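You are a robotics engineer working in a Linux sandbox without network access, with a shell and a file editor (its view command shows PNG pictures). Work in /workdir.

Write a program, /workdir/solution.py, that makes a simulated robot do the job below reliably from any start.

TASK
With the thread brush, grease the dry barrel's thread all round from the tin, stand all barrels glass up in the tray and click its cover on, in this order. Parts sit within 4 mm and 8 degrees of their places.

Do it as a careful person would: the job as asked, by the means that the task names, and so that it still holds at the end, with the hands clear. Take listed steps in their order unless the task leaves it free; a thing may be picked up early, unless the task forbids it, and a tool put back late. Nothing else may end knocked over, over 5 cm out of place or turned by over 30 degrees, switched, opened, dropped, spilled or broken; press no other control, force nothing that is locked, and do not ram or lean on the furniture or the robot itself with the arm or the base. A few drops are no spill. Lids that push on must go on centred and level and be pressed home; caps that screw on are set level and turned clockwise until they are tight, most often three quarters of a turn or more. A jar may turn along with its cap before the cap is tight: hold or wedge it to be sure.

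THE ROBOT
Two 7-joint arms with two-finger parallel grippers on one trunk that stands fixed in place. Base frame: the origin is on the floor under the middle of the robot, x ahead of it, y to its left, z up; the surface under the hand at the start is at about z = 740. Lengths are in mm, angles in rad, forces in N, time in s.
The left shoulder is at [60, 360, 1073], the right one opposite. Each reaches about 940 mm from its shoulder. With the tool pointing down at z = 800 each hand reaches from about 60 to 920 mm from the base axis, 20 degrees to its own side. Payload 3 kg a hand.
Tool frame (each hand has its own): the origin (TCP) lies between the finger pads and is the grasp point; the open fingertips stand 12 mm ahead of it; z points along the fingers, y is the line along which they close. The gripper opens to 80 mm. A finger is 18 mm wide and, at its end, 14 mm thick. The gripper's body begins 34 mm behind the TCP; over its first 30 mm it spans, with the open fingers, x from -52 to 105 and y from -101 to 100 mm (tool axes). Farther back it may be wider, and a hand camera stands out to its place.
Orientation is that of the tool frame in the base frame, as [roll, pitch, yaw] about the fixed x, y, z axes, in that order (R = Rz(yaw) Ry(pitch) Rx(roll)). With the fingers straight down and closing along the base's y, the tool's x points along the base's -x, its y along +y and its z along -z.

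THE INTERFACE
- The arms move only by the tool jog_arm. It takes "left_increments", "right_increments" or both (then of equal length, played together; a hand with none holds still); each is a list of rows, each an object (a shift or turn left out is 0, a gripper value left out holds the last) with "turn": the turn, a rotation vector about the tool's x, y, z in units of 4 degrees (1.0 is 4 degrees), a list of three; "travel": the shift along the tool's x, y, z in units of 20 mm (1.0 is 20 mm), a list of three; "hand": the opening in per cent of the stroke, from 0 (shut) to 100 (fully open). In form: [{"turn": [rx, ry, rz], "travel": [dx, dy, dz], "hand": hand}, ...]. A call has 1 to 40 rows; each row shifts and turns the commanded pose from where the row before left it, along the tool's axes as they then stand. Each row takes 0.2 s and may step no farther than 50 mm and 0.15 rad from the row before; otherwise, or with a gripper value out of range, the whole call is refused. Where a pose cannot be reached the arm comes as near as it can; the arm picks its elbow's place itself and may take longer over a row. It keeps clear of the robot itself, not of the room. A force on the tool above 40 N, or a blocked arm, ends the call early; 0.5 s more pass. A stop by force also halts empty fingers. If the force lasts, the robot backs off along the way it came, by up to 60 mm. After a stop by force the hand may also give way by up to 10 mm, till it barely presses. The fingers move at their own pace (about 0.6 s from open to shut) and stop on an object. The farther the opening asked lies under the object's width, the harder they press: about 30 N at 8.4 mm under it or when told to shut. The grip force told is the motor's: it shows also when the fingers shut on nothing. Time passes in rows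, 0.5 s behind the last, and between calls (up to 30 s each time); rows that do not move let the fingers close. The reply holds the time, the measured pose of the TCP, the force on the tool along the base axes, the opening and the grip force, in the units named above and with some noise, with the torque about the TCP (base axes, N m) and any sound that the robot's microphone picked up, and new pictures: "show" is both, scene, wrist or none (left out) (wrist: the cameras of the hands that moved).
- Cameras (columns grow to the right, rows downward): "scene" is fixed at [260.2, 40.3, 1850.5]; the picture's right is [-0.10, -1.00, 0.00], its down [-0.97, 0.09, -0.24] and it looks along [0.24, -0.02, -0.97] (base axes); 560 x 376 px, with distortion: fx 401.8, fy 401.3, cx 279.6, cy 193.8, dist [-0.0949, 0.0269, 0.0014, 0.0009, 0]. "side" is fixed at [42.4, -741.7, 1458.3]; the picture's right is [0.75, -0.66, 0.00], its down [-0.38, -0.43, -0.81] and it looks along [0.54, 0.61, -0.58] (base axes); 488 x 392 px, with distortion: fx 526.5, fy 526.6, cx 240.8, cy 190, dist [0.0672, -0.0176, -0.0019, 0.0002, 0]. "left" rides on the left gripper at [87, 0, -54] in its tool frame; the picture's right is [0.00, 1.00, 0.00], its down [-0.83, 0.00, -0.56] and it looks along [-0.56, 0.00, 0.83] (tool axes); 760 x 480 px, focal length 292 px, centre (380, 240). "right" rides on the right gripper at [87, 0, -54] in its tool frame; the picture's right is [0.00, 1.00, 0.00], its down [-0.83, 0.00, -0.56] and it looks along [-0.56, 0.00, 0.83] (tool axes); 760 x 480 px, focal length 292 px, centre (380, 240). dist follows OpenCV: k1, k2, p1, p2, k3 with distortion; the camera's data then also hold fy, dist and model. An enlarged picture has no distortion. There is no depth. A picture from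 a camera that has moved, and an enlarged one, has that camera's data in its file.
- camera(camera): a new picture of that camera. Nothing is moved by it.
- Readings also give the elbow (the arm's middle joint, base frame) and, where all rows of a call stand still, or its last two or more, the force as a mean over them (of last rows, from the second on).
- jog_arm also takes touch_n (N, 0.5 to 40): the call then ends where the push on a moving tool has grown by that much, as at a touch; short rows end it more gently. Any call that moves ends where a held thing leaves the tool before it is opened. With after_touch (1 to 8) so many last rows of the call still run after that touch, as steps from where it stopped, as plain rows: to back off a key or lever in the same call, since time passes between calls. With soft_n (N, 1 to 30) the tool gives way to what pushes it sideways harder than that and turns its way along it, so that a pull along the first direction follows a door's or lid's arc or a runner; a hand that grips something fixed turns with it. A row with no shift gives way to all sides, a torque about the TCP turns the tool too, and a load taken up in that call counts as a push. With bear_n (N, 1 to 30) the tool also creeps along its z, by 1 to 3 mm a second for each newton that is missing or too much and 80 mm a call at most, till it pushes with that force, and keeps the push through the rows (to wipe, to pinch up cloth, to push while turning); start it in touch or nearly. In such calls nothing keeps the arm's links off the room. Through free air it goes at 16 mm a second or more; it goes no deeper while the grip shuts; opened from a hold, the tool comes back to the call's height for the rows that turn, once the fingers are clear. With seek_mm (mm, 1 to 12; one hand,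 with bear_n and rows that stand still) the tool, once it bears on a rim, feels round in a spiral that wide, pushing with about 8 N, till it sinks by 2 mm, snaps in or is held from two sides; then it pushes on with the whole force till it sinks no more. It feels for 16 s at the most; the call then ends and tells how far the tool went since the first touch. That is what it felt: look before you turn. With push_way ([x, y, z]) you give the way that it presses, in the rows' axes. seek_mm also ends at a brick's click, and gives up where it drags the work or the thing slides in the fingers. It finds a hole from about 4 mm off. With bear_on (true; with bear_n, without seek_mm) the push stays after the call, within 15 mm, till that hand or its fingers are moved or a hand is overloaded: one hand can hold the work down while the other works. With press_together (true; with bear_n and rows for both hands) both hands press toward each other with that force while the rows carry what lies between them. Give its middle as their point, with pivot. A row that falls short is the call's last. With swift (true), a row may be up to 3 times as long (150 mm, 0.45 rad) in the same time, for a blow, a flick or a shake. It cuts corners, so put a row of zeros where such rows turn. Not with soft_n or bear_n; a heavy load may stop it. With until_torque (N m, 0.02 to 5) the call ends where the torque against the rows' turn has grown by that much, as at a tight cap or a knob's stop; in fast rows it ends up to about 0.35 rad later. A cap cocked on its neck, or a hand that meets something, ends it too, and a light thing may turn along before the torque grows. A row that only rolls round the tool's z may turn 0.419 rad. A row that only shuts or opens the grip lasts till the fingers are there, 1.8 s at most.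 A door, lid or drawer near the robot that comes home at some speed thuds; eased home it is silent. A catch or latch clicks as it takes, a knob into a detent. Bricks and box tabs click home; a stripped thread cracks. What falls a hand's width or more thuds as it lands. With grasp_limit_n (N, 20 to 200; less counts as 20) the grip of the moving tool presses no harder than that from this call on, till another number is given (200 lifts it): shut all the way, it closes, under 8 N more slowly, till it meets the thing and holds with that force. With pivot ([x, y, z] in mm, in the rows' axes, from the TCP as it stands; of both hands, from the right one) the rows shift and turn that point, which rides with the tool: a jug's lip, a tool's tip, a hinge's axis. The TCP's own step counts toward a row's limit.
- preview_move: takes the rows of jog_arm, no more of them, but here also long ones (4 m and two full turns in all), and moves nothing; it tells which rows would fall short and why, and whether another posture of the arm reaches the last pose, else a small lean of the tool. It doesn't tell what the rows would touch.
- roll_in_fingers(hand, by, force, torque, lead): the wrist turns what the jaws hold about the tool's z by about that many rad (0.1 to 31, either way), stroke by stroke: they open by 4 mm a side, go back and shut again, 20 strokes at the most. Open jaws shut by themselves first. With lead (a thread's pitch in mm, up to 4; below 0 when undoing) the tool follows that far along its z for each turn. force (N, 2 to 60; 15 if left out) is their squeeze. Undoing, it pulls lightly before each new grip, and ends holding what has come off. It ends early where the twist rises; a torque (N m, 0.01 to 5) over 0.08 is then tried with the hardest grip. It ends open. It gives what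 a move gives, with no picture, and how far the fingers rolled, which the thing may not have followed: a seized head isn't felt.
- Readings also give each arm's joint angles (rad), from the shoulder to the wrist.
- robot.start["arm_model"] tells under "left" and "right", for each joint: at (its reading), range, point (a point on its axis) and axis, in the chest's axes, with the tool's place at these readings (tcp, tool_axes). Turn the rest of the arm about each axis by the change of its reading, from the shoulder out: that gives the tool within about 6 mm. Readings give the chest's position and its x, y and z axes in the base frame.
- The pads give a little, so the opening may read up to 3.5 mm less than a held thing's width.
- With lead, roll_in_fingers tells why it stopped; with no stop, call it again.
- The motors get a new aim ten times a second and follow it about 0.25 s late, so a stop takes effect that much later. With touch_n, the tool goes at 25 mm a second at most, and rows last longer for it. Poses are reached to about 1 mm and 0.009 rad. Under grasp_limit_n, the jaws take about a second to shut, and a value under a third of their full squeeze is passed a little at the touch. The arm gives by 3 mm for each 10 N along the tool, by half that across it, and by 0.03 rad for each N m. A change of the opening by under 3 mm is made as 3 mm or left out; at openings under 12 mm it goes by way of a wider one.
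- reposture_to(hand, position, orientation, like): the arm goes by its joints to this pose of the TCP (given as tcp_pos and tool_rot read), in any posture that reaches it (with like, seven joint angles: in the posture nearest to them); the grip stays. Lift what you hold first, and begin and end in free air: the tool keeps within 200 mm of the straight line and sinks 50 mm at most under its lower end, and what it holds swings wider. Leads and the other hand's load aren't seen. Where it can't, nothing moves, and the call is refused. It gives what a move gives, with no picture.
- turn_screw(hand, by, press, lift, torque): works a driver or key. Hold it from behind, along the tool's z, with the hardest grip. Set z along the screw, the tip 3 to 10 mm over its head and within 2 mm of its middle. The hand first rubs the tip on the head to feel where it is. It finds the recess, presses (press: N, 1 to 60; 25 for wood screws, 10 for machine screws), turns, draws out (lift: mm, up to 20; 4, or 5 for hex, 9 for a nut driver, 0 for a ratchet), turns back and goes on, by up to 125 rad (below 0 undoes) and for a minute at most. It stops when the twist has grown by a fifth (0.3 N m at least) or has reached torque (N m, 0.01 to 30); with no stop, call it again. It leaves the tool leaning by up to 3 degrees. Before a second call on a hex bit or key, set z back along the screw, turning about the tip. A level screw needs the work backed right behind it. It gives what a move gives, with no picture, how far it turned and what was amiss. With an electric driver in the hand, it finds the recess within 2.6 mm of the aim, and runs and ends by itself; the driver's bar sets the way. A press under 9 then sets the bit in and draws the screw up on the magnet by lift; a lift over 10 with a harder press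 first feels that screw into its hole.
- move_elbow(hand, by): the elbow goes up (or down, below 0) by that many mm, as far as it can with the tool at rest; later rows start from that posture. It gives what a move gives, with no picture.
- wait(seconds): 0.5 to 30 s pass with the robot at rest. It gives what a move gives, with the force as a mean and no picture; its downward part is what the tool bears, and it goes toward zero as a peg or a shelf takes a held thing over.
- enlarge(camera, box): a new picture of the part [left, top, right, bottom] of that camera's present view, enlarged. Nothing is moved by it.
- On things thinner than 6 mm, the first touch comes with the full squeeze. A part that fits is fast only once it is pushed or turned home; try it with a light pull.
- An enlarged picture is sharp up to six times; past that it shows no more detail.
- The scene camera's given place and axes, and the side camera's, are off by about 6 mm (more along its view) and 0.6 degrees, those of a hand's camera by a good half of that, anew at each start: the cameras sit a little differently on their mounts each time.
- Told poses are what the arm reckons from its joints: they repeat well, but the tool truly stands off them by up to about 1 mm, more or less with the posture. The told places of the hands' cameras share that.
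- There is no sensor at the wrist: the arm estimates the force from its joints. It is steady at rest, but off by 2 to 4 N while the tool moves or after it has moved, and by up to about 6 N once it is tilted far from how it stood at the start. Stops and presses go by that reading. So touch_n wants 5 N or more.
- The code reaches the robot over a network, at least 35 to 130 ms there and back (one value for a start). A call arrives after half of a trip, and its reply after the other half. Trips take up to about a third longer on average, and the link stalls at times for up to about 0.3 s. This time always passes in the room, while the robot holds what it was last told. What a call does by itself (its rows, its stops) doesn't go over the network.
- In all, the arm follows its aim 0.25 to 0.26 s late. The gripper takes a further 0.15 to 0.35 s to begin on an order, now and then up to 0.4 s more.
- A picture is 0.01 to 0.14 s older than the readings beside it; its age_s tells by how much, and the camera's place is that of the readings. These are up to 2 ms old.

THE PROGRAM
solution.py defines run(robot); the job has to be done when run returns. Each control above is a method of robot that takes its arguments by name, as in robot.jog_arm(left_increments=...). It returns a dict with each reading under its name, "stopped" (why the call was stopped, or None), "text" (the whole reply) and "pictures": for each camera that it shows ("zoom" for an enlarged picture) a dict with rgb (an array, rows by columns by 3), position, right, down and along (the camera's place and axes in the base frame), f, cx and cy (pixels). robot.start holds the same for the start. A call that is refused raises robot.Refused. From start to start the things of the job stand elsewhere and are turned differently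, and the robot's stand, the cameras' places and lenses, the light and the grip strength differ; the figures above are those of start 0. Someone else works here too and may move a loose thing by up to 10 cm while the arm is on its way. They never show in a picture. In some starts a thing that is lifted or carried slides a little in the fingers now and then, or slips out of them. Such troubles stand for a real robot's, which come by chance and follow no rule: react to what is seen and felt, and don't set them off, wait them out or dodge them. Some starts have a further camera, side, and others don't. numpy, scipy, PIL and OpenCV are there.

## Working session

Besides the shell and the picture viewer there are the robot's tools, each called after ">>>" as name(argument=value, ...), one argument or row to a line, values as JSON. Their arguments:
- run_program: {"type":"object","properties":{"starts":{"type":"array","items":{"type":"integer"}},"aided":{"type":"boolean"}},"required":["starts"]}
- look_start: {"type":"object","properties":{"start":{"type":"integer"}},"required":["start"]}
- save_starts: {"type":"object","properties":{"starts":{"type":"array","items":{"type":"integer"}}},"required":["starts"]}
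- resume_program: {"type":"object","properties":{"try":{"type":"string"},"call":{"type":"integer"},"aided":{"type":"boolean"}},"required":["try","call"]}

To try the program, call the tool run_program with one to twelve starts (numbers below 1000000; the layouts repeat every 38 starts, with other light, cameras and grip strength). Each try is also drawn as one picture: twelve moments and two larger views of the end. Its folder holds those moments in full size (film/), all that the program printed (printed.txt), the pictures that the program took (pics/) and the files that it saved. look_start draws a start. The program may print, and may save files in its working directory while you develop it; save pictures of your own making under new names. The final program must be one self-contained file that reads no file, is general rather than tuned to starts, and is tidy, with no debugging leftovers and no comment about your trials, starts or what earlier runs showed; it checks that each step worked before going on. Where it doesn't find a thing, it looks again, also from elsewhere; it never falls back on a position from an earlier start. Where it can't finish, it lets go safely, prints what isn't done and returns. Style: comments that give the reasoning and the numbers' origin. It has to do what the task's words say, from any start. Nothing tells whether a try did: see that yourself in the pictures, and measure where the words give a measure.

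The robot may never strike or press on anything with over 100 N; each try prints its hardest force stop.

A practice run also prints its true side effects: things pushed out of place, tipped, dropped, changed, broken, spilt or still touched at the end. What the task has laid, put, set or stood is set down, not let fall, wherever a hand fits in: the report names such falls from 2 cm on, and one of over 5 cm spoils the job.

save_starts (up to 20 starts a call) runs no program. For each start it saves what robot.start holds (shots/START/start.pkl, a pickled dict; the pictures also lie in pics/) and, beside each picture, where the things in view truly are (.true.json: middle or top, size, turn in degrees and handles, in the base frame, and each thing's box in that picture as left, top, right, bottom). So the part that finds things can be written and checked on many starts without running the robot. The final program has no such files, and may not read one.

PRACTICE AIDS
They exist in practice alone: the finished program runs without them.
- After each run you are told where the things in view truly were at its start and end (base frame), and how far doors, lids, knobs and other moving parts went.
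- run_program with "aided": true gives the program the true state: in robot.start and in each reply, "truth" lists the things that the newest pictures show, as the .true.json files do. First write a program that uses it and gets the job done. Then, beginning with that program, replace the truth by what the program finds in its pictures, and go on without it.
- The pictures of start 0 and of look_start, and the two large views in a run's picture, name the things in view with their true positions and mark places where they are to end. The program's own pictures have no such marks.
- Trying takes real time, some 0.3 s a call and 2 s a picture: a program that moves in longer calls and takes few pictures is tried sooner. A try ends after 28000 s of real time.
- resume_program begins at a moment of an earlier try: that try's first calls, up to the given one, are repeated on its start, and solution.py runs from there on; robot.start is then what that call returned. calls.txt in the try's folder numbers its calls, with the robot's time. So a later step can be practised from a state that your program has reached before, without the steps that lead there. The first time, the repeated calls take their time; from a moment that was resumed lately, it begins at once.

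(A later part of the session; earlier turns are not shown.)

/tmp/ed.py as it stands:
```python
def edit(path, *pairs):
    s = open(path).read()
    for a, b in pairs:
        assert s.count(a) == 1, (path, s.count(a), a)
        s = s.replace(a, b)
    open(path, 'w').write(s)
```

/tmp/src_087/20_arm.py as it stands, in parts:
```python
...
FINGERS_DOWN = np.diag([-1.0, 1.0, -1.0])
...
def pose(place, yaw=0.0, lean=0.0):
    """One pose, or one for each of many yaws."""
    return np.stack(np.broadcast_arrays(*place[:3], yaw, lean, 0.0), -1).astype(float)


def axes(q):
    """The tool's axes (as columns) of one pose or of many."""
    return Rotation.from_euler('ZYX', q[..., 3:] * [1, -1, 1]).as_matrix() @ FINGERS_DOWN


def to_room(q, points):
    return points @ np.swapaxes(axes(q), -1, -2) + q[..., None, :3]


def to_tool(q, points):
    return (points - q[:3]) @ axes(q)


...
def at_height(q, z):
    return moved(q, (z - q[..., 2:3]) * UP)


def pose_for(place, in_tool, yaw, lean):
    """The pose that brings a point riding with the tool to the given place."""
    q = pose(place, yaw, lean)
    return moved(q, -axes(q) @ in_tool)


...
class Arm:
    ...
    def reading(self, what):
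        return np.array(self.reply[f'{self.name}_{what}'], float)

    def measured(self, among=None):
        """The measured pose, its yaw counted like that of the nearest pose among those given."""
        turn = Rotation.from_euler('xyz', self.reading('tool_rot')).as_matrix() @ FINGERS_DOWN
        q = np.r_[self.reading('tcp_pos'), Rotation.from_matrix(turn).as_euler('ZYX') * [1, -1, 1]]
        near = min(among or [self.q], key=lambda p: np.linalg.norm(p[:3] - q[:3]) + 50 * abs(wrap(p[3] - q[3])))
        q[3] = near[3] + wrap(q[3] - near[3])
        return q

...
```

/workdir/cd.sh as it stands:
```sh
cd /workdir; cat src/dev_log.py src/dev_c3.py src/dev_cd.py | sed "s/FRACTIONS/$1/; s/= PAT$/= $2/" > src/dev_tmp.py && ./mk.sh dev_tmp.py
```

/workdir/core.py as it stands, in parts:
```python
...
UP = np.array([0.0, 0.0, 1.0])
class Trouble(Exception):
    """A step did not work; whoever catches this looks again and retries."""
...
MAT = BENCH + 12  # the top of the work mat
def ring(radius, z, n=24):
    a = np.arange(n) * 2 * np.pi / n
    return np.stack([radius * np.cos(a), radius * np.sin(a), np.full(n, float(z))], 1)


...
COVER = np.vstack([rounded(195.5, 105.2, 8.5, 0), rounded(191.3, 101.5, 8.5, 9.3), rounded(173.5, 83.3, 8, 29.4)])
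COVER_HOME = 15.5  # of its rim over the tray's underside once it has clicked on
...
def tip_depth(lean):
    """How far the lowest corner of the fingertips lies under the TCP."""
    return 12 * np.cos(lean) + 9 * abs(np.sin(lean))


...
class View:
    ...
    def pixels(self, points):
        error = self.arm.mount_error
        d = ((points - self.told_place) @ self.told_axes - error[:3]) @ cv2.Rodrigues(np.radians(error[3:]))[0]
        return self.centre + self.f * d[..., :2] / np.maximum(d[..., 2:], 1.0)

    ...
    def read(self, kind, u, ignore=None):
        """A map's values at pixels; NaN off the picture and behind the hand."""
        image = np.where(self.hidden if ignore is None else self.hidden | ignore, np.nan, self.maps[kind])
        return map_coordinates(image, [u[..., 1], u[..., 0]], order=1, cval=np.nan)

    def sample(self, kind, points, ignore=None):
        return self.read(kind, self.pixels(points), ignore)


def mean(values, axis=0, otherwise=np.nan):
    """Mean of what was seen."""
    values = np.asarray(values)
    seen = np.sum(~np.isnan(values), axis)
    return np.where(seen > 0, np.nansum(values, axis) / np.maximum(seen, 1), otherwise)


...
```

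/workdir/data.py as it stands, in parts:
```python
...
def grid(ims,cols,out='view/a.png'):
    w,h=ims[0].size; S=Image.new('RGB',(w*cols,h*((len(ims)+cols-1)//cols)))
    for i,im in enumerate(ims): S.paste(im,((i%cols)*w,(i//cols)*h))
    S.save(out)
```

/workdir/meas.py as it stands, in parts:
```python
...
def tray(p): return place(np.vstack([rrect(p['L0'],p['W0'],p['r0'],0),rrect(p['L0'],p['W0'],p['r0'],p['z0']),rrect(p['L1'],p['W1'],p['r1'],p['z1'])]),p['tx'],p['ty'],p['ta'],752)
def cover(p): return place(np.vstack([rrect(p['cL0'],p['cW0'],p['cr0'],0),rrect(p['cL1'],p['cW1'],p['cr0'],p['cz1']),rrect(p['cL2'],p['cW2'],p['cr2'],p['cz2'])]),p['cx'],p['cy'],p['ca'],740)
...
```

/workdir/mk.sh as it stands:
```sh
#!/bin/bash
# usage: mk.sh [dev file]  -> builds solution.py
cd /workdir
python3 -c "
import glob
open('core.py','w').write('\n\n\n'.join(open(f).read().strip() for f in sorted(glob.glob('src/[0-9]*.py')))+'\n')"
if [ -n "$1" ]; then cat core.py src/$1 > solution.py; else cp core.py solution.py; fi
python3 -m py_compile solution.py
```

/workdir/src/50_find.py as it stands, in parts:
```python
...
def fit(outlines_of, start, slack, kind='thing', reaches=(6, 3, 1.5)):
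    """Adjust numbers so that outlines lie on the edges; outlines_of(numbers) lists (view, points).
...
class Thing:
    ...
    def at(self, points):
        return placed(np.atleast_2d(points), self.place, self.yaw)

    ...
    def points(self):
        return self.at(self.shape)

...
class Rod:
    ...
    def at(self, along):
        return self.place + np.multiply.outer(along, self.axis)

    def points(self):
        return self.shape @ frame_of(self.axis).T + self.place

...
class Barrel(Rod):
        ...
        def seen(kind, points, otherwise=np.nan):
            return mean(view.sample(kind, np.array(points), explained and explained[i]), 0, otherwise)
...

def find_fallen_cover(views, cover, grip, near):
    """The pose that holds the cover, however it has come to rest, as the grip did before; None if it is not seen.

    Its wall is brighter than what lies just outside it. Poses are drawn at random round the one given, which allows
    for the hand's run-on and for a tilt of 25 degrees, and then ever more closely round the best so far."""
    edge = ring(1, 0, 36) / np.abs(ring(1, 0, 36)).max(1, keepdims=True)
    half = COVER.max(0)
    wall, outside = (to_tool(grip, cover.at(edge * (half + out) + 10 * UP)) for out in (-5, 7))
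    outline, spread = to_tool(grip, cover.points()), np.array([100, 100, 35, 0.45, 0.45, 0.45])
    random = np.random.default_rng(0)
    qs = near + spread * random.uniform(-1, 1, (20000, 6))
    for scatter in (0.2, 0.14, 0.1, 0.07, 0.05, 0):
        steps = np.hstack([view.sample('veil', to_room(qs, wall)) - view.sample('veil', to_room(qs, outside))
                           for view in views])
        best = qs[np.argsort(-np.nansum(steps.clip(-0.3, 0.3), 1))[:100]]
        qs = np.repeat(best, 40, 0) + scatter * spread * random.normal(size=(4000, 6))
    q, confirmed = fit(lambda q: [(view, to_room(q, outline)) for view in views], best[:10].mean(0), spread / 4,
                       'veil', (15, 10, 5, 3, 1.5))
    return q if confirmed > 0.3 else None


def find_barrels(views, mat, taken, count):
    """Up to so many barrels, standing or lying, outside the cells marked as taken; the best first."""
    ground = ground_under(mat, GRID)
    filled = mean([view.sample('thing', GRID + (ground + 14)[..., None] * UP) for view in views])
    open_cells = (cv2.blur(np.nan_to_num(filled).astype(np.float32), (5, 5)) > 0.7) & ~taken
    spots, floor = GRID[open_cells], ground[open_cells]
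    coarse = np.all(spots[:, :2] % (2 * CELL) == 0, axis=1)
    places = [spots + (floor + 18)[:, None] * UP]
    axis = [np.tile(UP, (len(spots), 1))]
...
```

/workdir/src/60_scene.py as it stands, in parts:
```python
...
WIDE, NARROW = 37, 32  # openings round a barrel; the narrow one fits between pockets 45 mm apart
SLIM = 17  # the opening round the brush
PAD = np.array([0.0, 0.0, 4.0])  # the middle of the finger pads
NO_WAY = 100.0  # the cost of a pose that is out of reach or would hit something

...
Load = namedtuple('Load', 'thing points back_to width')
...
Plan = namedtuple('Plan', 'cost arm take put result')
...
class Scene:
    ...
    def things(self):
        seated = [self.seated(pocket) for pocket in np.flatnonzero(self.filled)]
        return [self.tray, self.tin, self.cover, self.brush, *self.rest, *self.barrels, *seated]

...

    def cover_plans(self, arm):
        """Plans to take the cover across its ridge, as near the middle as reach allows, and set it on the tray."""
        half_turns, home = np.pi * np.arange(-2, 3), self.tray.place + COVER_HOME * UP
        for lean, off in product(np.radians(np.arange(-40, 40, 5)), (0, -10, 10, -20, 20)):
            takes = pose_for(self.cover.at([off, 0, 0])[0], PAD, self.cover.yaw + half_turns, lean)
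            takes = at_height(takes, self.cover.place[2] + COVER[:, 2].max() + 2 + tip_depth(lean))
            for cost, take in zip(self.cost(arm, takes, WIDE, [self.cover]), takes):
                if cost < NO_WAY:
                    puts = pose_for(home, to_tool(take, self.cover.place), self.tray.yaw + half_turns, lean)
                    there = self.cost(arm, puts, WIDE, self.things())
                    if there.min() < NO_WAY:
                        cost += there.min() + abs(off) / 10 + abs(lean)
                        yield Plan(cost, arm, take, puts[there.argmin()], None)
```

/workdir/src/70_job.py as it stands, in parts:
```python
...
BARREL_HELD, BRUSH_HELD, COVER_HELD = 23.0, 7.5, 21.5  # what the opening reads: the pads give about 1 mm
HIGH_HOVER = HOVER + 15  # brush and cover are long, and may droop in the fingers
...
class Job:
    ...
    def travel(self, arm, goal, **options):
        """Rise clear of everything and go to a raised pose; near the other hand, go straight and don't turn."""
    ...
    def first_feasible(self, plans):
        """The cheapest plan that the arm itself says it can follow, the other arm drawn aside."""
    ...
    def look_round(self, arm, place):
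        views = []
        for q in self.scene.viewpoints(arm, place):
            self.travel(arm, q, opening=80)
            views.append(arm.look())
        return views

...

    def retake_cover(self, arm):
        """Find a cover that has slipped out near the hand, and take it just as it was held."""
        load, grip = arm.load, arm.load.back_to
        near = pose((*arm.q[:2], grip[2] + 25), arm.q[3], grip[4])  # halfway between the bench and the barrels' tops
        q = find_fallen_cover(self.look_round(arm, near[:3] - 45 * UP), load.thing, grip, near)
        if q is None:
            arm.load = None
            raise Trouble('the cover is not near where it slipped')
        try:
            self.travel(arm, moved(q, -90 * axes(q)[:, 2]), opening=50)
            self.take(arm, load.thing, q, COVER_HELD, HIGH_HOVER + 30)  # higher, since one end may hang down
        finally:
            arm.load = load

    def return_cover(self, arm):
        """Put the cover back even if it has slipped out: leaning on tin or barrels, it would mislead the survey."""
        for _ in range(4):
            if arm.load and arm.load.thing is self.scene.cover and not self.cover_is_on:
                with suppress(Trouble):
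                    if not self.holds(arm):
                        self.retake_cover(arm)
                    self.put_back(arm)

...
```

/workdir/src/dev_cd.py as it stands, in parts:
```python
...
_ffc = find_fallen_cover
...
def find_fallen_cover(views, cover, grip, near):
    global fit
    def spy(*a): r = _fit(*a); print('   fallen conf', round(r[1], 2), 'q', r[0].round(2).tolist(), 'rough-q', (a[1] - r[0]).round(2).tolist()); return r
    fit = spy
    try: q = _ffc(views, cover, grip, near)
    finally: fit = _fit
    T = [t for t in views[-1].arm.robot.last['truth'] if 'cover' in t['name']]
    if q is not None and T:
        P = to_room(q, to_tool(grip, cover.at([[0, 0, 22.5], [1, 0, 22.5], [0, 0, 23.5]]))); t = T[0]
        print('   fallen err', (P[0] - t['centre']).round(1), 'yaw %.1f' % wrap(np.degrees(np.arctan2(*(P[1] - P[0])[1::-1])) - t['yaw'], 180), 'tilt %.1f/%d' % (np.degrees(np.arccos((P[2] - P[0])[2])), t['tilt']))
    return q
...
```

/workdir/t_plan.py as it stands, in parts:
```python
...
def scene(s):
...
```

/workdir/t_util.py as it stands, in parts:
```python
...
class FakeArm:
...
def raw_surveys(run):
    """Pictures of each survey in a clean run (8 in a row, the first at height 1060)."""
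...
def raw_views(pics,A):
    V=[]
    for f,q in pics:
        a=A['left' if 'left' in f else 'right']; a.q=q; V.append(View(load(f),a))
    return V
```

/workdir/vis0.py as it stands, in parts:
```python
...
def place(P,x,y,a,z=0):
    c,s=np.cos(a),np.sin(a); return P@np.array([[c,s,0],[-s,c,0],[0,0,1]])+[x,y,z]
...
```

```bash
cd /workdir && python3 - <<'EOF'
import sys,re; sys.path.insert(0,'/tmp')
from ed import edit
s=open('src/50_find.py').read()
a=s.index('def find_fallen_cover'); b=s.index('def find_barrels')
s=s[:a]+'''def find_fallen_cover(views, near):
    """The place and angles of the cover, however it has come to rest, in the form of a pose; None if it is not seen.

    Its wall is brighter than what lies just outside. Poses are drawn at random, first widely enough for the
    hand's run-on after a slip and for a tilt of 25 degrees, then ever more closely round the best so far."""
    edge = ring(1, 0, 36) / np.abs(ring(1, 0, 36)).max(1, keepdims=True)
    wall, outside = ((edge * (COVER.max(0) + out) + 10 * UP) @ FINGERS_DOWN for out in (-5, 7))
    random, spread = np.random.default_rng(0), np.array([110, 110, 35, 0.5, 0.45, 0.45])
    qs = near + spread * random.uniform(-1, 1, (30000, 6))
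    for scatter in (0.2, 0.14, 0.1, 0.07, 0.05, 0):
        steps = np.hstack([view.sample('veil', to_room(qs, wall)) - view.sample('veil', to_room(qs, outside))
                           for view in views])
        best = qs[np.argsort(-np.nansum(steps.clip(-0.3, 0.3), 1))[:100]]
        qs = np.repeat(best, 40, 0) + scatter * spread * random.normal(size=(4000, 6))
    q, confirmed = fit(lambda q: [(view, to_room(q, COVER @ FINGERS_DOWN)) for view in views], best[:10].mean(0),
                       spread / 4, 'veil', (15, 10, 5, 3, 1.5))
    return q if confirmed > 0.4 else None


'''+s[b:]
open('src/50_find.py','w').write(s)

s=open('src/60_scene.py').read()
a=s.index('    def cover_plans')
s=s[:a]+'''    def cover_grips(self, arm):
        """Poses that take the cover across its ridge, as (cost, pose); upright and in the middle is best."""
        for lean, off in product(np.radians(np.arange(-40, 40, 5)), (0, -10, 10, -20, 20)):
            qs = pose_for(self.cover.at([off, 0, 0])[0], PAD, self.cover.yaw + HALF_TURNS, lean)
            qs = at_height(qs, self.cover.place[2] + COVER[:, 2].max() + 2 + tip_depth(lean))
            for cost, q in zip(self.cost(arm, qs, WIDE, [self.cover]), qs):
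                if cost < NO_WAY:
                    yield cost + abs(off) / 10 + abs(lean), q

    def cover_plans(self, arm):
        """Plans to take the cover and set it on the tray."""
        home = self.tray.place + COVER_HOME * UP
        for cost, take in self.cover_grips(arm):
            puts = pose_for(home, to_tool(take, self.cover.place), self.tray.yaw + HALF_TURNS, take[4])
            there = self.cost(arm, puts, WIDE, self.things())
            if there.min() < NO_WAY:
                yield Plan(cost + there.min(), arm, take, puts[there.argmin()], None)

    def cover_returns(self, arm, fallen):
        """Plans to take the cover as it has fallen and lay it, either way round, where it lay before."""
        levels = pose(self.cover.place, self.cover.yaw + HALF_TURNS[:2])
        for (cost, put), level in product(self.cover_grips(arm), levels):
            take = pose_of(to_room(fallen, to_tool(level, put[:3]))[0], axes(fallen) @ axes(level).T @ axes(put))
            takes = take + np.outer(HALF_TURNS[::2], [0, 0, 0, 1, 0, 0])
            there = self.cost(arm, takes, WIDER, [self.cover]) + 0.1 * np.abs(takes[:, 3] - put[3])
            if there.min() < NO_WAY:
                yield Plan(cost + there.min(), arm, takes[there.argmin()], put, None)
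'''
open('src/60_scene.py','w').write(s)
edit('src/60_scene.py',
("SLIM = 17  # the opening round the brush\n","SLIM, WIDER = 17, 50  # the openings round the brush and round the ridge of a tilted cover\n"),
("NO_WAY = 100.0","HALF_TURNS = np.pi * np.arange(-2, 3)\nNO_WAY = 100.0"))
edit('src/20_arm.py',
('''def to_room(q, points):''','''def pose_of(place, tool_axes):
    return np.r_[place, Rotation.from_matrix(tool_axes @ FINGERS_DOWN).as_euler('ZYX') * [1, -1, 1]]


def to_room(q, points):'''),
('''        turn = Rotation.from_euler('xyz', self.reading('tool_rot')).as_matrix() @ FINGERS_DOWN
        q = np.r_[self.reading('tcp_pos'), Rotation.from_matrix(turn).as_euler('ZYX') * [1, -1, 1]]
''','''        q = pose_of(self.reading('tcp_pos'), Rotation.from_euler('xyz', self.reading('tool_rot')).as_matrix())
'''))
s=open('src/70_job.py').read()
a=s.index('    def retake_cover'); b=s.index('    def return_cover')
s=s[:a]+'''    def retake_cover(self, arm):
        """Find the cover near where it has slipped out, and lift it high enough for one end to hang down."""
        cover, arm.load = self.scene.cover, None
        near = pose((*arm.q[:2], MAT + 15), arm.q[3])  # halfway between the bench and the barrels' tops
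        fallen = find_fallen_cover(self.look_round(arm, near[:3]), near)
        if fallen is None:
            raise Trouble('the cover is not near where it slipped')
        _, _, take, put, _ = self.first_feasible(self.scene.cover_returns(arm, fallen))
        try:
            self.travel(arm, at_height(take, HIGH_HOVER + 30), opening=WIDER)
            self.take(arm, cover, take, COVER_HELD, HIGH_HOVER + 30)
        finally:
            arm.load = Load(cover, to_tool(put, cover.points()), put, COVER_HELD)

'''+s[b:]
open('src/70_job.py','w').write(s)
s=open('src/dev_cd.py').read()
s=s.replace("def find_fallen_cover(views, cover, grip, near):","def find_fallen_cover(views, near):").replace("_ffc(views, cover, grip, near)","_ffc(views, near)").replace("to_room(q, to_tool(grip, cover.at([[0, 0, 22.5], [1, 0, 22.5], [0, 0, 23.5]])))","to_room(q, np.array([[0, 0, 22.5], [1, 0, 22.5], [0, 0, 23.5]]) @ FINGERS_DOWN)")
open('src/dev_cd.py','w').write(s)
EOF
sh cd.sh "[(0.74,0.8),(0.62,0.72),(0.8,0.88),(0.88,0.95)]" 7
```

```text
(no output)
```

>>> resume_program(
  try="087_start256",
  call=290,
  aided=true,
)

```text
start 256: the program ran to its end; ended at 1201 s after 295 calls; force stops 0; side effects: none; picture: runs/093_start256/film.png
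truly, at the start (base frame, mm): thread brush middle [570.0, -195.0, 774.0], turned 90.0 degrees; dry barrel middle [755.0, -302.0, 770.0], turned -122.0 degrees; small blister tray middle [740.0, -145.0, 763.0], turned -90.0 degrees; finished barrel middle [541.0, 19.0, 770.0], turned -147.0 degrees; finished barrel middle [825.0, 171.0, 770.0], turned 143.0 degrees; finished barrel middle [646.0, -223.0, 770.0], turned -100.0 degrees; finished barrel middle [618.0, -130.0, 770.0], turned 148.0 degrees; finished barrel middle [833.0, -206.0, 770.0], turned -48.0 degrees; finished barrel middle [623.0, 167.0, 770.0], turned -11.0 degrees; finished barrel middle [838.0, -119.0, 770.0], turned -19.0 degrees; small clear cover middle [799.0, -493.0, 762.0], turned -39.0 degrees; grease tin middle [648.0, -293.0, 762.0], turned -84.0 degrees; lot hole plate middle [725.0, 65.0, 754.0], turned -94.0 degrees
truly, at the end (base frame, mm): thread brush middle [570.0, -196.0, 774.0], turned 90.0 degrees; finished barrel middle [762.0, -215.0, 774.0], turned -92.0 degrees; small blister tray middle [741.0, -147.0, 763.0], turned -90.0 degrees; finished barrel middle [764.0, -80.0, 774.0], turned 174.0 degrees; finished barrel middle [720.0, -125.0, 774.0], turned 145.0 degrees; finished barrel middle [764.0, -126.0, 774.0], turned 166.0 degrees; finished barrel middle [717.0, -214.0, 774.0], turned -113.0 degrees; finished barrel middle [765.0, -170.0, 774.0], turned -24.0 degrees; finished barrel middle [718.0, -171.0, 774.0], turned 11.0 degrees; dry barrel middle [718.0, -80.0, 774.0], turned -96.0 degrees; small clear cover middle [741.0, -147.0, 790.0], turned -90.0 degrees; grease tin middle [647.0, -293.0, 762.0], turned -84.0 degrees
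```

```bash
cd /workdir && r=$(ls -d runs/* | tail -1); echo $r; grep -v "unwind\|close_tray 0\|held\|: dropped" $r/out.txt | sed "s/'name': 'small clear cover', //; s/'size': [^]]*], //" | cut -c1-200
```

```text
runs/093_start256
DROPPED 0.79 at [741.1, -199.0, 856.9, 1.4, -0.1, -0.0] [{'centre': [758.0, -247.0, 793.0], 'yaw': 53.0, 'tilt': 23, 'foot_top_z': [752.0, 834.0]}]
   fallen conf 0.8 q [750.97, -242.68, 772.9, 0.93, -0.0, 0.39] rough-q [-0.27, -0.25, 3.87, 0.0, -0.03, -0.21]
   fallen err [-0.2 -0.8  0.7] yaw 0.1 tilt 22.4/23
plan 49 t 663 clear_hands 0 right 0.3 [764.2, -252.6, 813.0, 0.9, -0.0] [799.0, -494.2, 783.4, -0.7, 0.0]
   lower -0.1 [2.6 2.2 4.6]
DROPPED 0.62 at [777.5, -243.8, 857.1, 1.0, -0.1, -0.0] [{'centre': [783.0, -300.0, 783.0], 'yaw': 35.0, 'tilt': 13, 'foot_top_z': [740.0, 826.0]}]
   fallen conf 0.95 q [782.21, -295.54, 762.65, 0.61, 0.11, 0.17] rough-q [2.39, -0.5, -1.35, 0.03, -0.03, -0.09]
   fallen err [-0.7 -0.1  1.7] yaw -0.2 tilt 11.6/13
plan 108 t 794 clear_hands 0 right 0.3 [782.4, -304.3, 805.2, 0.6, 0.1] [800.1, -496.7, 783.4, -0.7, 0.0]
   lower 2.3 [1.3 2.6 8.9]
DROPPED 0.88 at [743.7, -146.4, 856.6, 1.5, 0.1, -0.0] [{'centre': [774.0, -214.0, 793.0], 'yaw': 66.0, 'tilt': 23, 'foot_top_z': [752.0, 834.0]}]
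   fallen conf 0.9 q [766.11, -211.28, 772.53, 1.15, 0.0, 0.39] rough-q [0.63, 2.11, 2.65, -0.0, -0.02, -0.15]
   fallen err [-0.1 -0.8  0.3] yaw 0.0 tilt 22.4/23
plan 167 t 930 clear_hands 0 right 0.9 [781.4, -218.8, 813.9, 1.1, 0.2] [800.8, -496.8, 784.8, -0.7, 0.2]
   lower 1.3 [1.4 1.4 4.6]
DROPPED 0.94 at [732.4, -122.0, 857.1, 1.7, 0.1, -0.0] [{'centre': [735.0, -188.0, 800.0], 'yaw': 81.0, 'tilt': 13, 'foot_top_z': [754.0, 846.0]}]
   fallen conf 0.82 q [738.61, -185.43, 777.23, 1.42, 0.19, -0.1] rough-q [0.92, 2.43, -0.15, -0.02, -0.04, -0.0]
   fallen err [ 0.6 -1.4 -0.8] yaw 0.4 tilt 12.7/13
plan 226 t 1064 clear_hands 0 right 0.4 [732.9, -193.0, 819.6, 1.4, 0.2] [804.1, -499.5, 783.4, 2.5, 0.0]
   lower -0.6 [-0.3  1.9  4.3]
  # 281 close_tray stopped in row 11 (right hand): the force on the tool changed by as much as was asked; the commanded pose now lies on the row's line, as far along as the tool got ['heard: snap']
The job is done.
```

```bash
cd /workdir && sh cd.sh "[(0.3,0.5),(0.5,0.65),(0.65,0.8),(0.8,0.95)]" 7; awk '$2>1000 && $2<1110 {printf "%s:%s:%s ", $1, $2, substr($4,1,3)}' runs/087_start253/calls.txt
```

```text
484:1003.0:jog 485:1003.0:cam 486:1003.9:jog 487:1007.0:jog 488:1009.0:jog 489:1010.6:jog 490:1012.5:jog 491:1012.6:cam 492:1013.4:jog 493:1015.1:jog 494:1017.7:jog 495:1019.5:jog 496:1020.9:jog 497:1021.1:pre 498:1024.7:jog 499:1024.8:cam 500:1025.6:jog 501:1028.6:jog 502:1030.5:jog 503:1032.1:jog 504:1035.5:jog 505:1035.5:cam 506:1036.3:jog 507:1038.1:jog 508:1040.7:jog 509:1042.4:jog 510:1044.0:jog 511:1048.9:jog 512:1050.2:jog 513:1050.3:pre 514:1055.1:jog 515:1055.2:cam 516:1059.0:jog 517:1059.0:cam 518:1062.6:jog 519:1062.7:cam 520:1069.4:jog 521:1069.4:cam 522:1073.2:jog 523:1073.3:cam 524:1076.9:jog 525:1077.0:cam 526:1077.4:pre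 527:1081.7:jog 528:1081.8:cam 529:1085.0:jog 530:1087.0:jog 531:1088.8:jog 532:1090.4:jog 533:1092.2:jog 534:1093.0:jog 535:1095.8:jog 536:1097.1:jog 537:1100.5:jog 538:1100.5:cam 539:1102.4:jog 540:1102.5:cam 541:1105.7:jog 542:1105.8:cam 543:1108.8:jog 544:1108.8:cam 
```

>>> resume_program(
  try="087_start250",
  call=294,
  aided=true,
)

```text
start 250: the program ran to its end; ended at 1172 s after 293 calls; force stops 0; side effects: none; picture: runs/094_start250/film.png
truly, at the start (base frame, mm): thread brush middle [470.0, -145.0, 774.0], turned 90.0 degrees; dry barrel middle [690.0, -243.0, 770.0], turned -109.0 degrees; small blister tray middle [641.0, -73.0, 763.0], turned -93.0 degrees; finished barrel middle [439.0, -79.0, 770.0], turned 83.0 degrees; finished barrel middle [556.0, -116.0, 770.0], turned -172.0 degrees; finished barrel middle [508.0, -73.0, 770.0], turned 80.0 degrees; finished barrel middle [715.0, 207.0, 770.0], turned -89.0 degrees; finished barrel middle [586.0, 217.0, 770.0], turned 47.0 degrees; finished barrel middle [667.0, 211.0, 770.0], turned -15.0 degrees; finished barrel middle [539.0, -18.0, 770.0], turned 66.0 degrees; small clear cover middle [625.0, -385.0, 762.0], turned 3.0 degrees; grease tin middle [609.0, -241.0, 762.0], turned -80.0 degrees; lot hole plate middle [625.0, 115.0, 754.0], turned -94.0 degrees
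truly, at the end (base frame, mm): thread brush middle [471.0, -142.0, 774.0], turned 90.0 degrees; finished barrel middle [661.0, -140.0, 774.0], turned -127.0 degrees; small blister tray middle [641.0, -71.0, 763.0], turned -93.0 degrees; finished barrel middle [664.0, -49.0, 774.0], turned 31.0 degrees; finished barrel middle [623.0, -2.0, 774.0], turned 39.0 degrees; finished barrel middle [614.0, -136.0, 774.0], turned -97.0 degrees; finished barrel middle [618.0, -45.0, 774.0], turned 51.0 degrees; finished barrel middle [617.0, -92.0, 774.0], turned -25.0 degrees; finished barrel middle [663.0, -93.0, 774.0], turned 66.0 degrees; dry barrel middle [668.0, -5.0, 774.0], turned -72.0 degrees; small clear cover middle [641.0, -71.0, 790.0], turned 87.0 degrees; grease tin middle [609.0, -241.0, 762.0], turned -80.0 degrees
```

>>> resume_program(
  try="087_start247",
  call=282,
  aided=true,
)

```text
start 247: the program ran to its end; ended at 1143 s after 293 calls; force stops 0; side effects: none; picture: runs/095_start247/film.png
truly, at the start (base frame, mm): thread brush middle [520.0, -195.0, 774.0], turned 90.0 degrees; dry barrel middle [545.0, 46.0, 770.0], turned -79.0 degrees; small blister tray middle [686.0, -136.0, 763.0], turned 9.0 degrees; finished barrel middle [621.0, 192.0, 770.0], turned 149.0 degrees; finished barrel middle [576.0, -26.0, 770.0], turned -30.0 degrees; finished barrel middle [723.0, -31.0, 770.0], turned -87.0 degrees; finished barrel middle [723.0, 189.0, 770.0], turned 9.0 degrees; finished barrel middle [506.0, -57.0, 770.0], turned 3.0 degrees; finished barrel middle [800.0, 157.0, 770.0], turned 36.0 degrees; finished barrel middle [637.0, -32.0, 770.0], turned -126.0 degrees; small clear cover middle [702.0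, -517.0, 762.0], turned -79.0 degrees; lot hole plate middle [653.0, 85.0, 754.0], turned -80.0 degrees; grease tin middle [659.0, -253.0, 762.0], turned -81.0 degrees
truly, at the end (base frame, mm): thread brush middle [520.0, -193.0, 774.0], turned 90.0 degrees; finished barrel middle [749.0, -102.0, 774.0], turned -18.0 degrees; small blister tray middle [685.0, -135.0, 763.0], turned 9.0 degrees; finished barrel middle [705.0, -108.0, 774.0], turned 118.0 degrees; finished barrel middle [755.0, -147.0, 774.0], turned -17.0 degrees; finished barrel middle [616.0, -122.0, 774.0], turned -106.0 degrees; finished barrel middle [667.0, -160.0, 774.0], turned 27.0 degrees; finished barrel middle [622.0, -169.0, 774.0], turned 45.0 degrees; finished barrel middle [710.0, -152.0, 774.0], turned -132.0 degrees; dry barrel middle [661.0, -116.0, 774.0], turned -83.0 degrees; small clear cover middle [685.0, -135.0, 790.0], turned -171.0 degrees; grease tin middle [658.0, -253.0, 762.0], turned -81.0 degrees
```

```bash
cd /workdir && cat > cds.sh <<'EOF'
for r in $(ls -d runs/* | tail -$1); do echo $r; grep -v "unwind\|close_tray 0\|held [0-9]\|: dropped" $r/out.txt | sed "s/'name': 'small clear cover', //; s/'size': [^]]*], //; s/ q \[.*rough-q/ rough/; s/, 'foot_top.*//; s/the commanded pose.*got//" | cut -c1-200; done
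EOF
sh cds.sh 2
```

```text
runs/094_start250
DROPPED 0.43 at [618.7, -225.3, 857.0, 0.9, -0.1, 0.0] [{'centre': [617.0, -291.0, 781.0], 'yaw': 29.0, 'tilt': 16
   fallen conf 0.87 rough [-0.46, 0.49, 2.53, 0.01, -0.01, -0.2]
   fallen err [-0.6 -0.4 -0.1] yaw -0.4 tilt 15.3/16
plan 48 t 655 clear_hands 0 right 0.2 [617.9, -296.8, 801.1, 0.5, 0.1] [624.5, -385.1, 783.4, 0.0, 0.0]
   lower -0.2 [ 0.9 -0.8  3.1]
DROPPED 0.63 at [635.6, -155.4, 857.1, 1.2, -0.1, 0.0] [{'centre': [637.0, -217.0, 790.0], 'yaw': 50.0, 'tilt': 13
   fallen conf 0.85 rough [0.43, 0.29, -1.78, 0.0, -0.01, -0.02]
   fallen err [-1.7  0.2  0.8] yaw -0.3 tilt 11.9/13
plan 106 t 782 clear_hands 0 right 0.3 [634.8, -221.1, 811.2, 0.9, 0.2] [624.5, -384.1, 783.4, 0.0, 0.0]
  # 113 clear_hands>return_cover>put_back>lower>lower stopped in row 10 (right hand): the force on the tool changed by as much as was asked;  []
   lower 2.0 [-1.   0.2  2. ]
DROPPED 0.67 at [657.0, -150.5, 857.1, 1.2, -0.1, 0.0] [{'centre': [654.0, -218.0, 791.0], 'yaw': 58.0, 'tilt': 14
   fallen conf 0.86 rough [0.19, 0.3, -2.7, 0.0, -0.01, -0.08]
   fallen err [-1.  -0.4  0.1] yaw 0.1 tilt 13.4/14
plan 165 t 910 clear_hands 0 right 0.3 [655.2, -222.7, 811.4, 1.0, 0.1] [624.0, -383.8, 783.4, 0.0, 0.0]
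   lower 0.5 [-2.2  0.1  4.6]
DROPPED 0.91 at [635.5, -58.3, 856.9, 1.6, -0.1, -0.0] [{'centre': [613.0, -117.0, 801.0], 'yaw': 75.0, 'tilt': 18
   fallen conf 0.85 rough [-0.95, 0.39, -1.61, -0.03, -0.01, 0.08]
   fallen err [-0.1 -0.4 -0.1] yaw -0.3 tilt 17.4/18
plan 224 t 1040 clear_hands 0 right 0.6 [606.5, -117.0, 822.2, 1.3, -0.1] [622.7, -383.9, 784.8, 0.0, -0.2]
   lower -0.5 [-1.1 -1.1  3.4]
  # 279 close_tray stopped in row 10 (right hand): the force on the tool changed by as much as was asked;  ['heard: snap']
The job is done.
runs/095_start247
DROPPED 0.46 at [699.8, -289.9, 857.4, 0.9, -0.1, -0.0] [{'centre': [702.0, -345.0, 773.0], 'yaw': -121.0, 'tilt': 6
   fallen conf 0.82 rough [1.3, -1.05, -2.36, -0.01, -0.02, -0.02]
   fallen err [-0.1  1.1  0.8] yaw 0.4 tilt 5.2/6
plan 47 t 629 clear_hands 0 right 0.3 [701.8, -345.8, 794.6, 1.0, 0.1] [702.9, -515.7, 783.4, 1.8, 0.0]
  # 54 clear_hands>return_cover>put_back>lower>lower stopped in row 10 (right hand): the force on the tool changed by as much as was asked;  []
   lower 1.0 [-1.4 -0.7  0.9]
DROPPED 0.53 at [688.9, -296.0, 857.3, 0.7, -0.1, -0.0] [{'centre': [690.0, -364.0, 772.0], 'yaw': -123.0, 'tilt': 5
   fallen conf 0.92 rough [2.0, -0.32, -1.87, -0.03, -0.02, -0.03]
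   fallen err [-0.   1.5  0.2] yaw 0.5 tilt 4.6/5
plan 106 t 756 clear_hands 0 right 0.3 [689.9, -364.2, 793.0, 1.0, 0.1] [703.7, -516.3, 783.4, 1.8, 0.0]
   lower 1.4 [-2.4 -0.8  5.3]
DROPPED 0.77 at [691.4, -186.3, 857.4, 0.4, -0.1, 0.0] [{'centre': [692.0, -250.0, 787.0], 'yaw': -145.0, 'tilt': 9
   fallen conf 0.73 rough [0.46, 0.16, -1.4, 0.01, -0.01, -0.03]
   fallen err [-0.4  2.8  0.8] yaw -0.1 tilt 7.9/9
plan 165 t 882 clear_hands 0 right 0.3 [691.8, -250.1, 808.5, 0.6, 0.1] [704.9, -514.9, 783.4, 1.8, 0.0]
   lower 0.3 [-2.6  0.2  2.8]
DROPPED 0.88 at [685.4, -121.2, 856.6, 0.2, -0.1, -0.0] [{'centre': [692.0, -184.0, 804.0], 'yaw': -161.0, 'tilt': 11
   fallen conf 0.84 rough [-0.12, -0.61, 0.13, 0.03, 0.01, -0.16]
   fallen err [-0.   2.1  1.3] yaw 0.2 tilt 10.9/11
plan 224 t 1010 clear_hands 0 right 0.3 [693.2, -185.6, 825.8, 0.3, 0.0] [706.2, -515.6, 783.4, 1.8, 0.0]
  # 231 clear_hands>return_cover>put_back>lower>lower stopped in row 10 (right hand): the force on the tool changed by as much as was asked;  []
   lower 1.2 [-1.8 -0.7  1.4]
  # 279 close_tray stopped in row 10 (right hand): the force on the tool changed by as much as was asked;  ['heard: snap']
The job is done.
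```

```bash
cd /workdir && sh cd.sh "[]" 5; cat > t43.py <<'EOF'
from t_util import *
_fit=fit
def fit(*a):
    r=_fit(*a); C.append(r[1]); return r
for run in sorted(glob.glob('runs/087_start*')):
    A={h:FakeArm(h) for h in('left','right')}; V=raw_views(raw_surveys(run)[0],A); C=[]
    for near in [(560,-200),(650,-100),(760,-200),(800,-60),(680,100)]:
        find_fallen_cover(V[4:7],pose((*near,MAT+15),1.2))
    print(run[-3:],np.round(C,2),end='; ')
EOF
python3 t43.py
```

```text
246 []; 247 []; 248 []; 249 []; 250 []; 251 []; 252 []; 253 []; 254 []; 255 []; 256 []; 257 []; 
```

>>> resume_program(
  try="087_start253",
  call=512,
  aided=true,
)

```text
start 253: the program ran to its end; ended at 1276 s after 106 calls; force stops 0; side effects: none; picture: runs/096_start253/film.png
truly, at the start (base frame, mm): thread brush middle [470.0, -145.0, 774.0], turned 90.0 degrees; dry barrel middle [608.0, 211.0, 770.0], turned 166.0 degrees; small blister tray middle [671.0, -83.0, 763.0], turned 74.0 degrees; finished barrel middle [541.0, 22.0, 770.0], turned -47.0 degrees; finished barrel middle [465.0, 165.0, 770.0], turned -4.0 degrees; finished barrel middle [565.0, -131.0, 770.0], turned -104.0 degrees; finished barrel middle [751.0, 216.0, 770.0], turned 163.0 degrees; finished barrel middle [417.0, 21.0, 770.0], turned -8.0 degrees; finished barrel middle [467.0, 63.0, 770.0], turned -23.0 degrees; finished barrel middle [541.0, -69.0, 770.0], turned 129.0 degrees; small clear cover middle [531.0, -406.0, 762.0], turned -1.0 degrees; lot hole plate middle [625.0, 115.0, 754.0], turned -94.0 degrees; grease tin middle [545.0, -224.0, 762.0], turned -85.0 degrees; tray leaflet middle [898.0, -133.0, 873.0], turned -89.0 degrees
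truly, at the end (base frame, mm): thread brush middle [470.0, -144.0, 774.0], turned 89.0 degrees; finished barrel middle [667.0, -10.0, 774.0], turned -71.0 degrees; small blister tray middle [671.0, -82.0, 763.0], turned 74.0 degrees; finished barrel middle [655.0, -54.0, 774.0], turned -40.0 degrees; finished barrel middle [643.0, -99.0, 774.0], turned -128.0 degrees; finished barrel middle [630.0, -141.0, 774.0], turned 142.0 degrees; finished barrel middle [698.0, -65.0, 774.0], turned -29.0 degrees; finished barrel middle [686.0, -109.0, 774.0], turned -47.0 degrees; finished barrel middle [673.0, -152.0, 774.0], turned 117.0 degrees; dry barrel middle [711.0, -23.0, 774.0], turned -69.0 degrees; small clear cover middle [671.0, -82.0, 790.0], turned 74.0 degrees; grease tin middle [545.0, -224.0, 762.0], turned -85.0 degrees
```

```bash
cd /workdir && sh cds.sh 1
```

```text
runs/096_start253
  # 39 close_tray>lay_cover_on>travel stopped in row 6 (right hand): the held thing left the tool; the commanded pose is now the measured one []
Starting over from a fresh look: the right arm did not get there (stopped in row 6 (right hand): the held thing left the tool; the commanded pose is now the measured one)
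   fallen conf 0.92 rough [-0.23, -0.02, -1.71, -0.0, 0.0, -0.09]
   fallen err [ 0.3  0.3 -0.2] yaw -0.2 tilt 5.0/5
plan 46 t 1148 clear_hands 0 right 0.4 [560.7, -341.5, 790.4, 0.2, -0.1] [530.6, -405.6, 784.1, -0.0, -0.1]
   lower -0.5 [-0.9  0.8  3. ]
  # 100 close_tray stopped in row 11 (right hand): the force on the tool changed by as much as was asked;  ['heard: snap']
The job is done.
```

```bash
cd /workdir && ./mk.sh && sed -i 's/^for run in sorted/import t_util; t_util.fit=fit\nfor run in sorted/' t43.py && python3 t43.py; echo; cat t19.py t20.py t21.py; python3 t19.py view/a.png 130 087_start249 087_start251 087_start253 087_start248 087_start255 087_start257
```

```text
246 [0.24 0.17 0.24 0.17 0.36]; 247 [0.2  0.1  0.23 0.15 0.12]; 248 [0.14 0.17 0.26 0.31 0.14]; 249 [0.1  0.22 0.12 0.31 0.23]; 250 [0.17 0.21 0.17 0.22 0.13]; 251 [0.19 0.08 0.36 0.3  0.26]; 252 [0.17 0.17 0.22 0.18 0.21]; 253 [0.11 0.32 0.36 0.36 0.3 ]; 254 [0.19 0.2  0.33 0.11 0.2 ]; 255 [0.13 0.13 0.58 0.58 0.24]; 256 [0.14 0.16 0.16 0.12 0.1 ]; 257 [0.11 0.17 0.12 0.16 0.17]; 
# last five close-ups of the given runs, whole thread in view
import glob,sys
from data import *
from PIL import ImageDraw
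ims=[]; size=int(sys.argv[2])
for r in sys.argv[3:]:
    for f in sorted(glob.glob(f'runs/{r}/pics/*_zoom.png'),key=lambda f:int(f.split('/')[-1].split('_')[0]))[-5:]:
        im=Image.open(f).convert('RGB').crop((230,110,530,410)).rotate(180).resize((size,size),Image.LANCZOS)
        ImageDraw.Draw(im).text((2,2),r.split('start')[1],fill=(255,255,0)); ims.append(im)
grid(ims,5 if size>140 else 10,sys.argv[1])
# the filled tray, as seen just before the cover was taken: t20.py RUN start:x,y ...
import sys
from data import *
from PIL import ImageDraw
ims=[]
for a in sys.argv[2:]:
    s,xy=a.split(':'); P=[*map(float,xy.split(',')),785]
    fs=sorted([f for f in glob.glob(f'runs/{sys.argv[1]}_start{s}/pics/*.png') if 'left' in f or 'right' in f],key=lambda f:int(f.split('/')[-1].split('_')[0]))
    im=crop(load(fs[-7]),P,115,210); ImageDraw.Draw(im).text((2,2),s,fill=(255,255,0)); ims.append(im)
grid(ims,6,'view/b.png')
# coat readings from the last close-ups of clean runs (mount error not logged: centred on the yellow)
from t_util import *
import sys
for r in sorted(glob.glob(f'runs/{sys.argv[1]}_*')):
    fs=sorted(glob.glob(r+'/pics/*_zoom.png'),key=lambda f:int(f.split('/')[-1].split('_')[0]))[-5:]
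    V=[]
    for f in fs:
        s=load(f); a=FakeArm('right'); q=pose((0,0,0),np.pi/2,.52)
        a.q=moved(q,np.array(s['position'])-to_room(q,CAMERA_AT[None])[0]); V.append(View(s,a))
    foot=a.q[:3]-[0,-150,15]
    def y(d): return np.mean([mean(v.sample('yellow',foot+lattice(d[0]+np.linspace(-12,12,25),[-9],d[1]+np.arange(5,20.1))),0,0.) for v in V])
    dx,dz=max(product(np.arange(-7,7.1),np.arange(-12,13)),key=y)
    print(r[-3:],int(dz),thinnest_coats(V,foot+[dx,0,dz]).round(2),end='; ')
```

View /workdir/view/a.png

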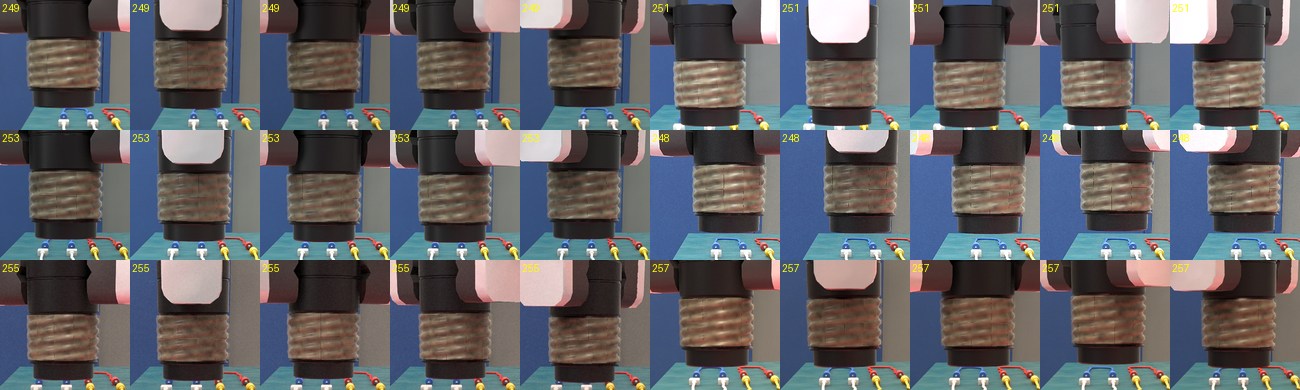

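```bash
cd /workdir && cat > t44.py <<'EOF'
from t_util import *
A={h:FakeArm(h) for h in('left','right')}; S=raw_surveys('runs/087_start255')[0]; V=raw_views(S,A)
for near in [(760,-200),(800,-60)]:
    q=find_fallen_cover(V[4:7],pose((*near,MAT+15),1.2)); print(q)
ims=[]
for v,(f,_) in zip(V[4:7],S[4:7]):
    im=np.array(Image.open(f).convert('RGB')); cv2.polylines(im,[cv2.convexHull(v.pixels(to_room(q,COVER@FINGERS_DOWN)).round().astype(np.int32))],True,(0,255,0),1); ims.append(Image.fromarray(im).resize((456,288)))
grid(ims,3)
EOF
python3 t44.py; python3 t20.py 087 246:759,-250 247:685,-135 248:739,-117 249:722,-47 250:641,-71 251:679,-122 252:775,-196 254:712,-193 255:642,-113 256:741,-148 257:744,-23
```

```text
[ 847.59 -114.68  745.94    1.4    -0.02   -0.07]
[ 847.58 -114.69  745.94    1.4    -0.02   -0.07]
```

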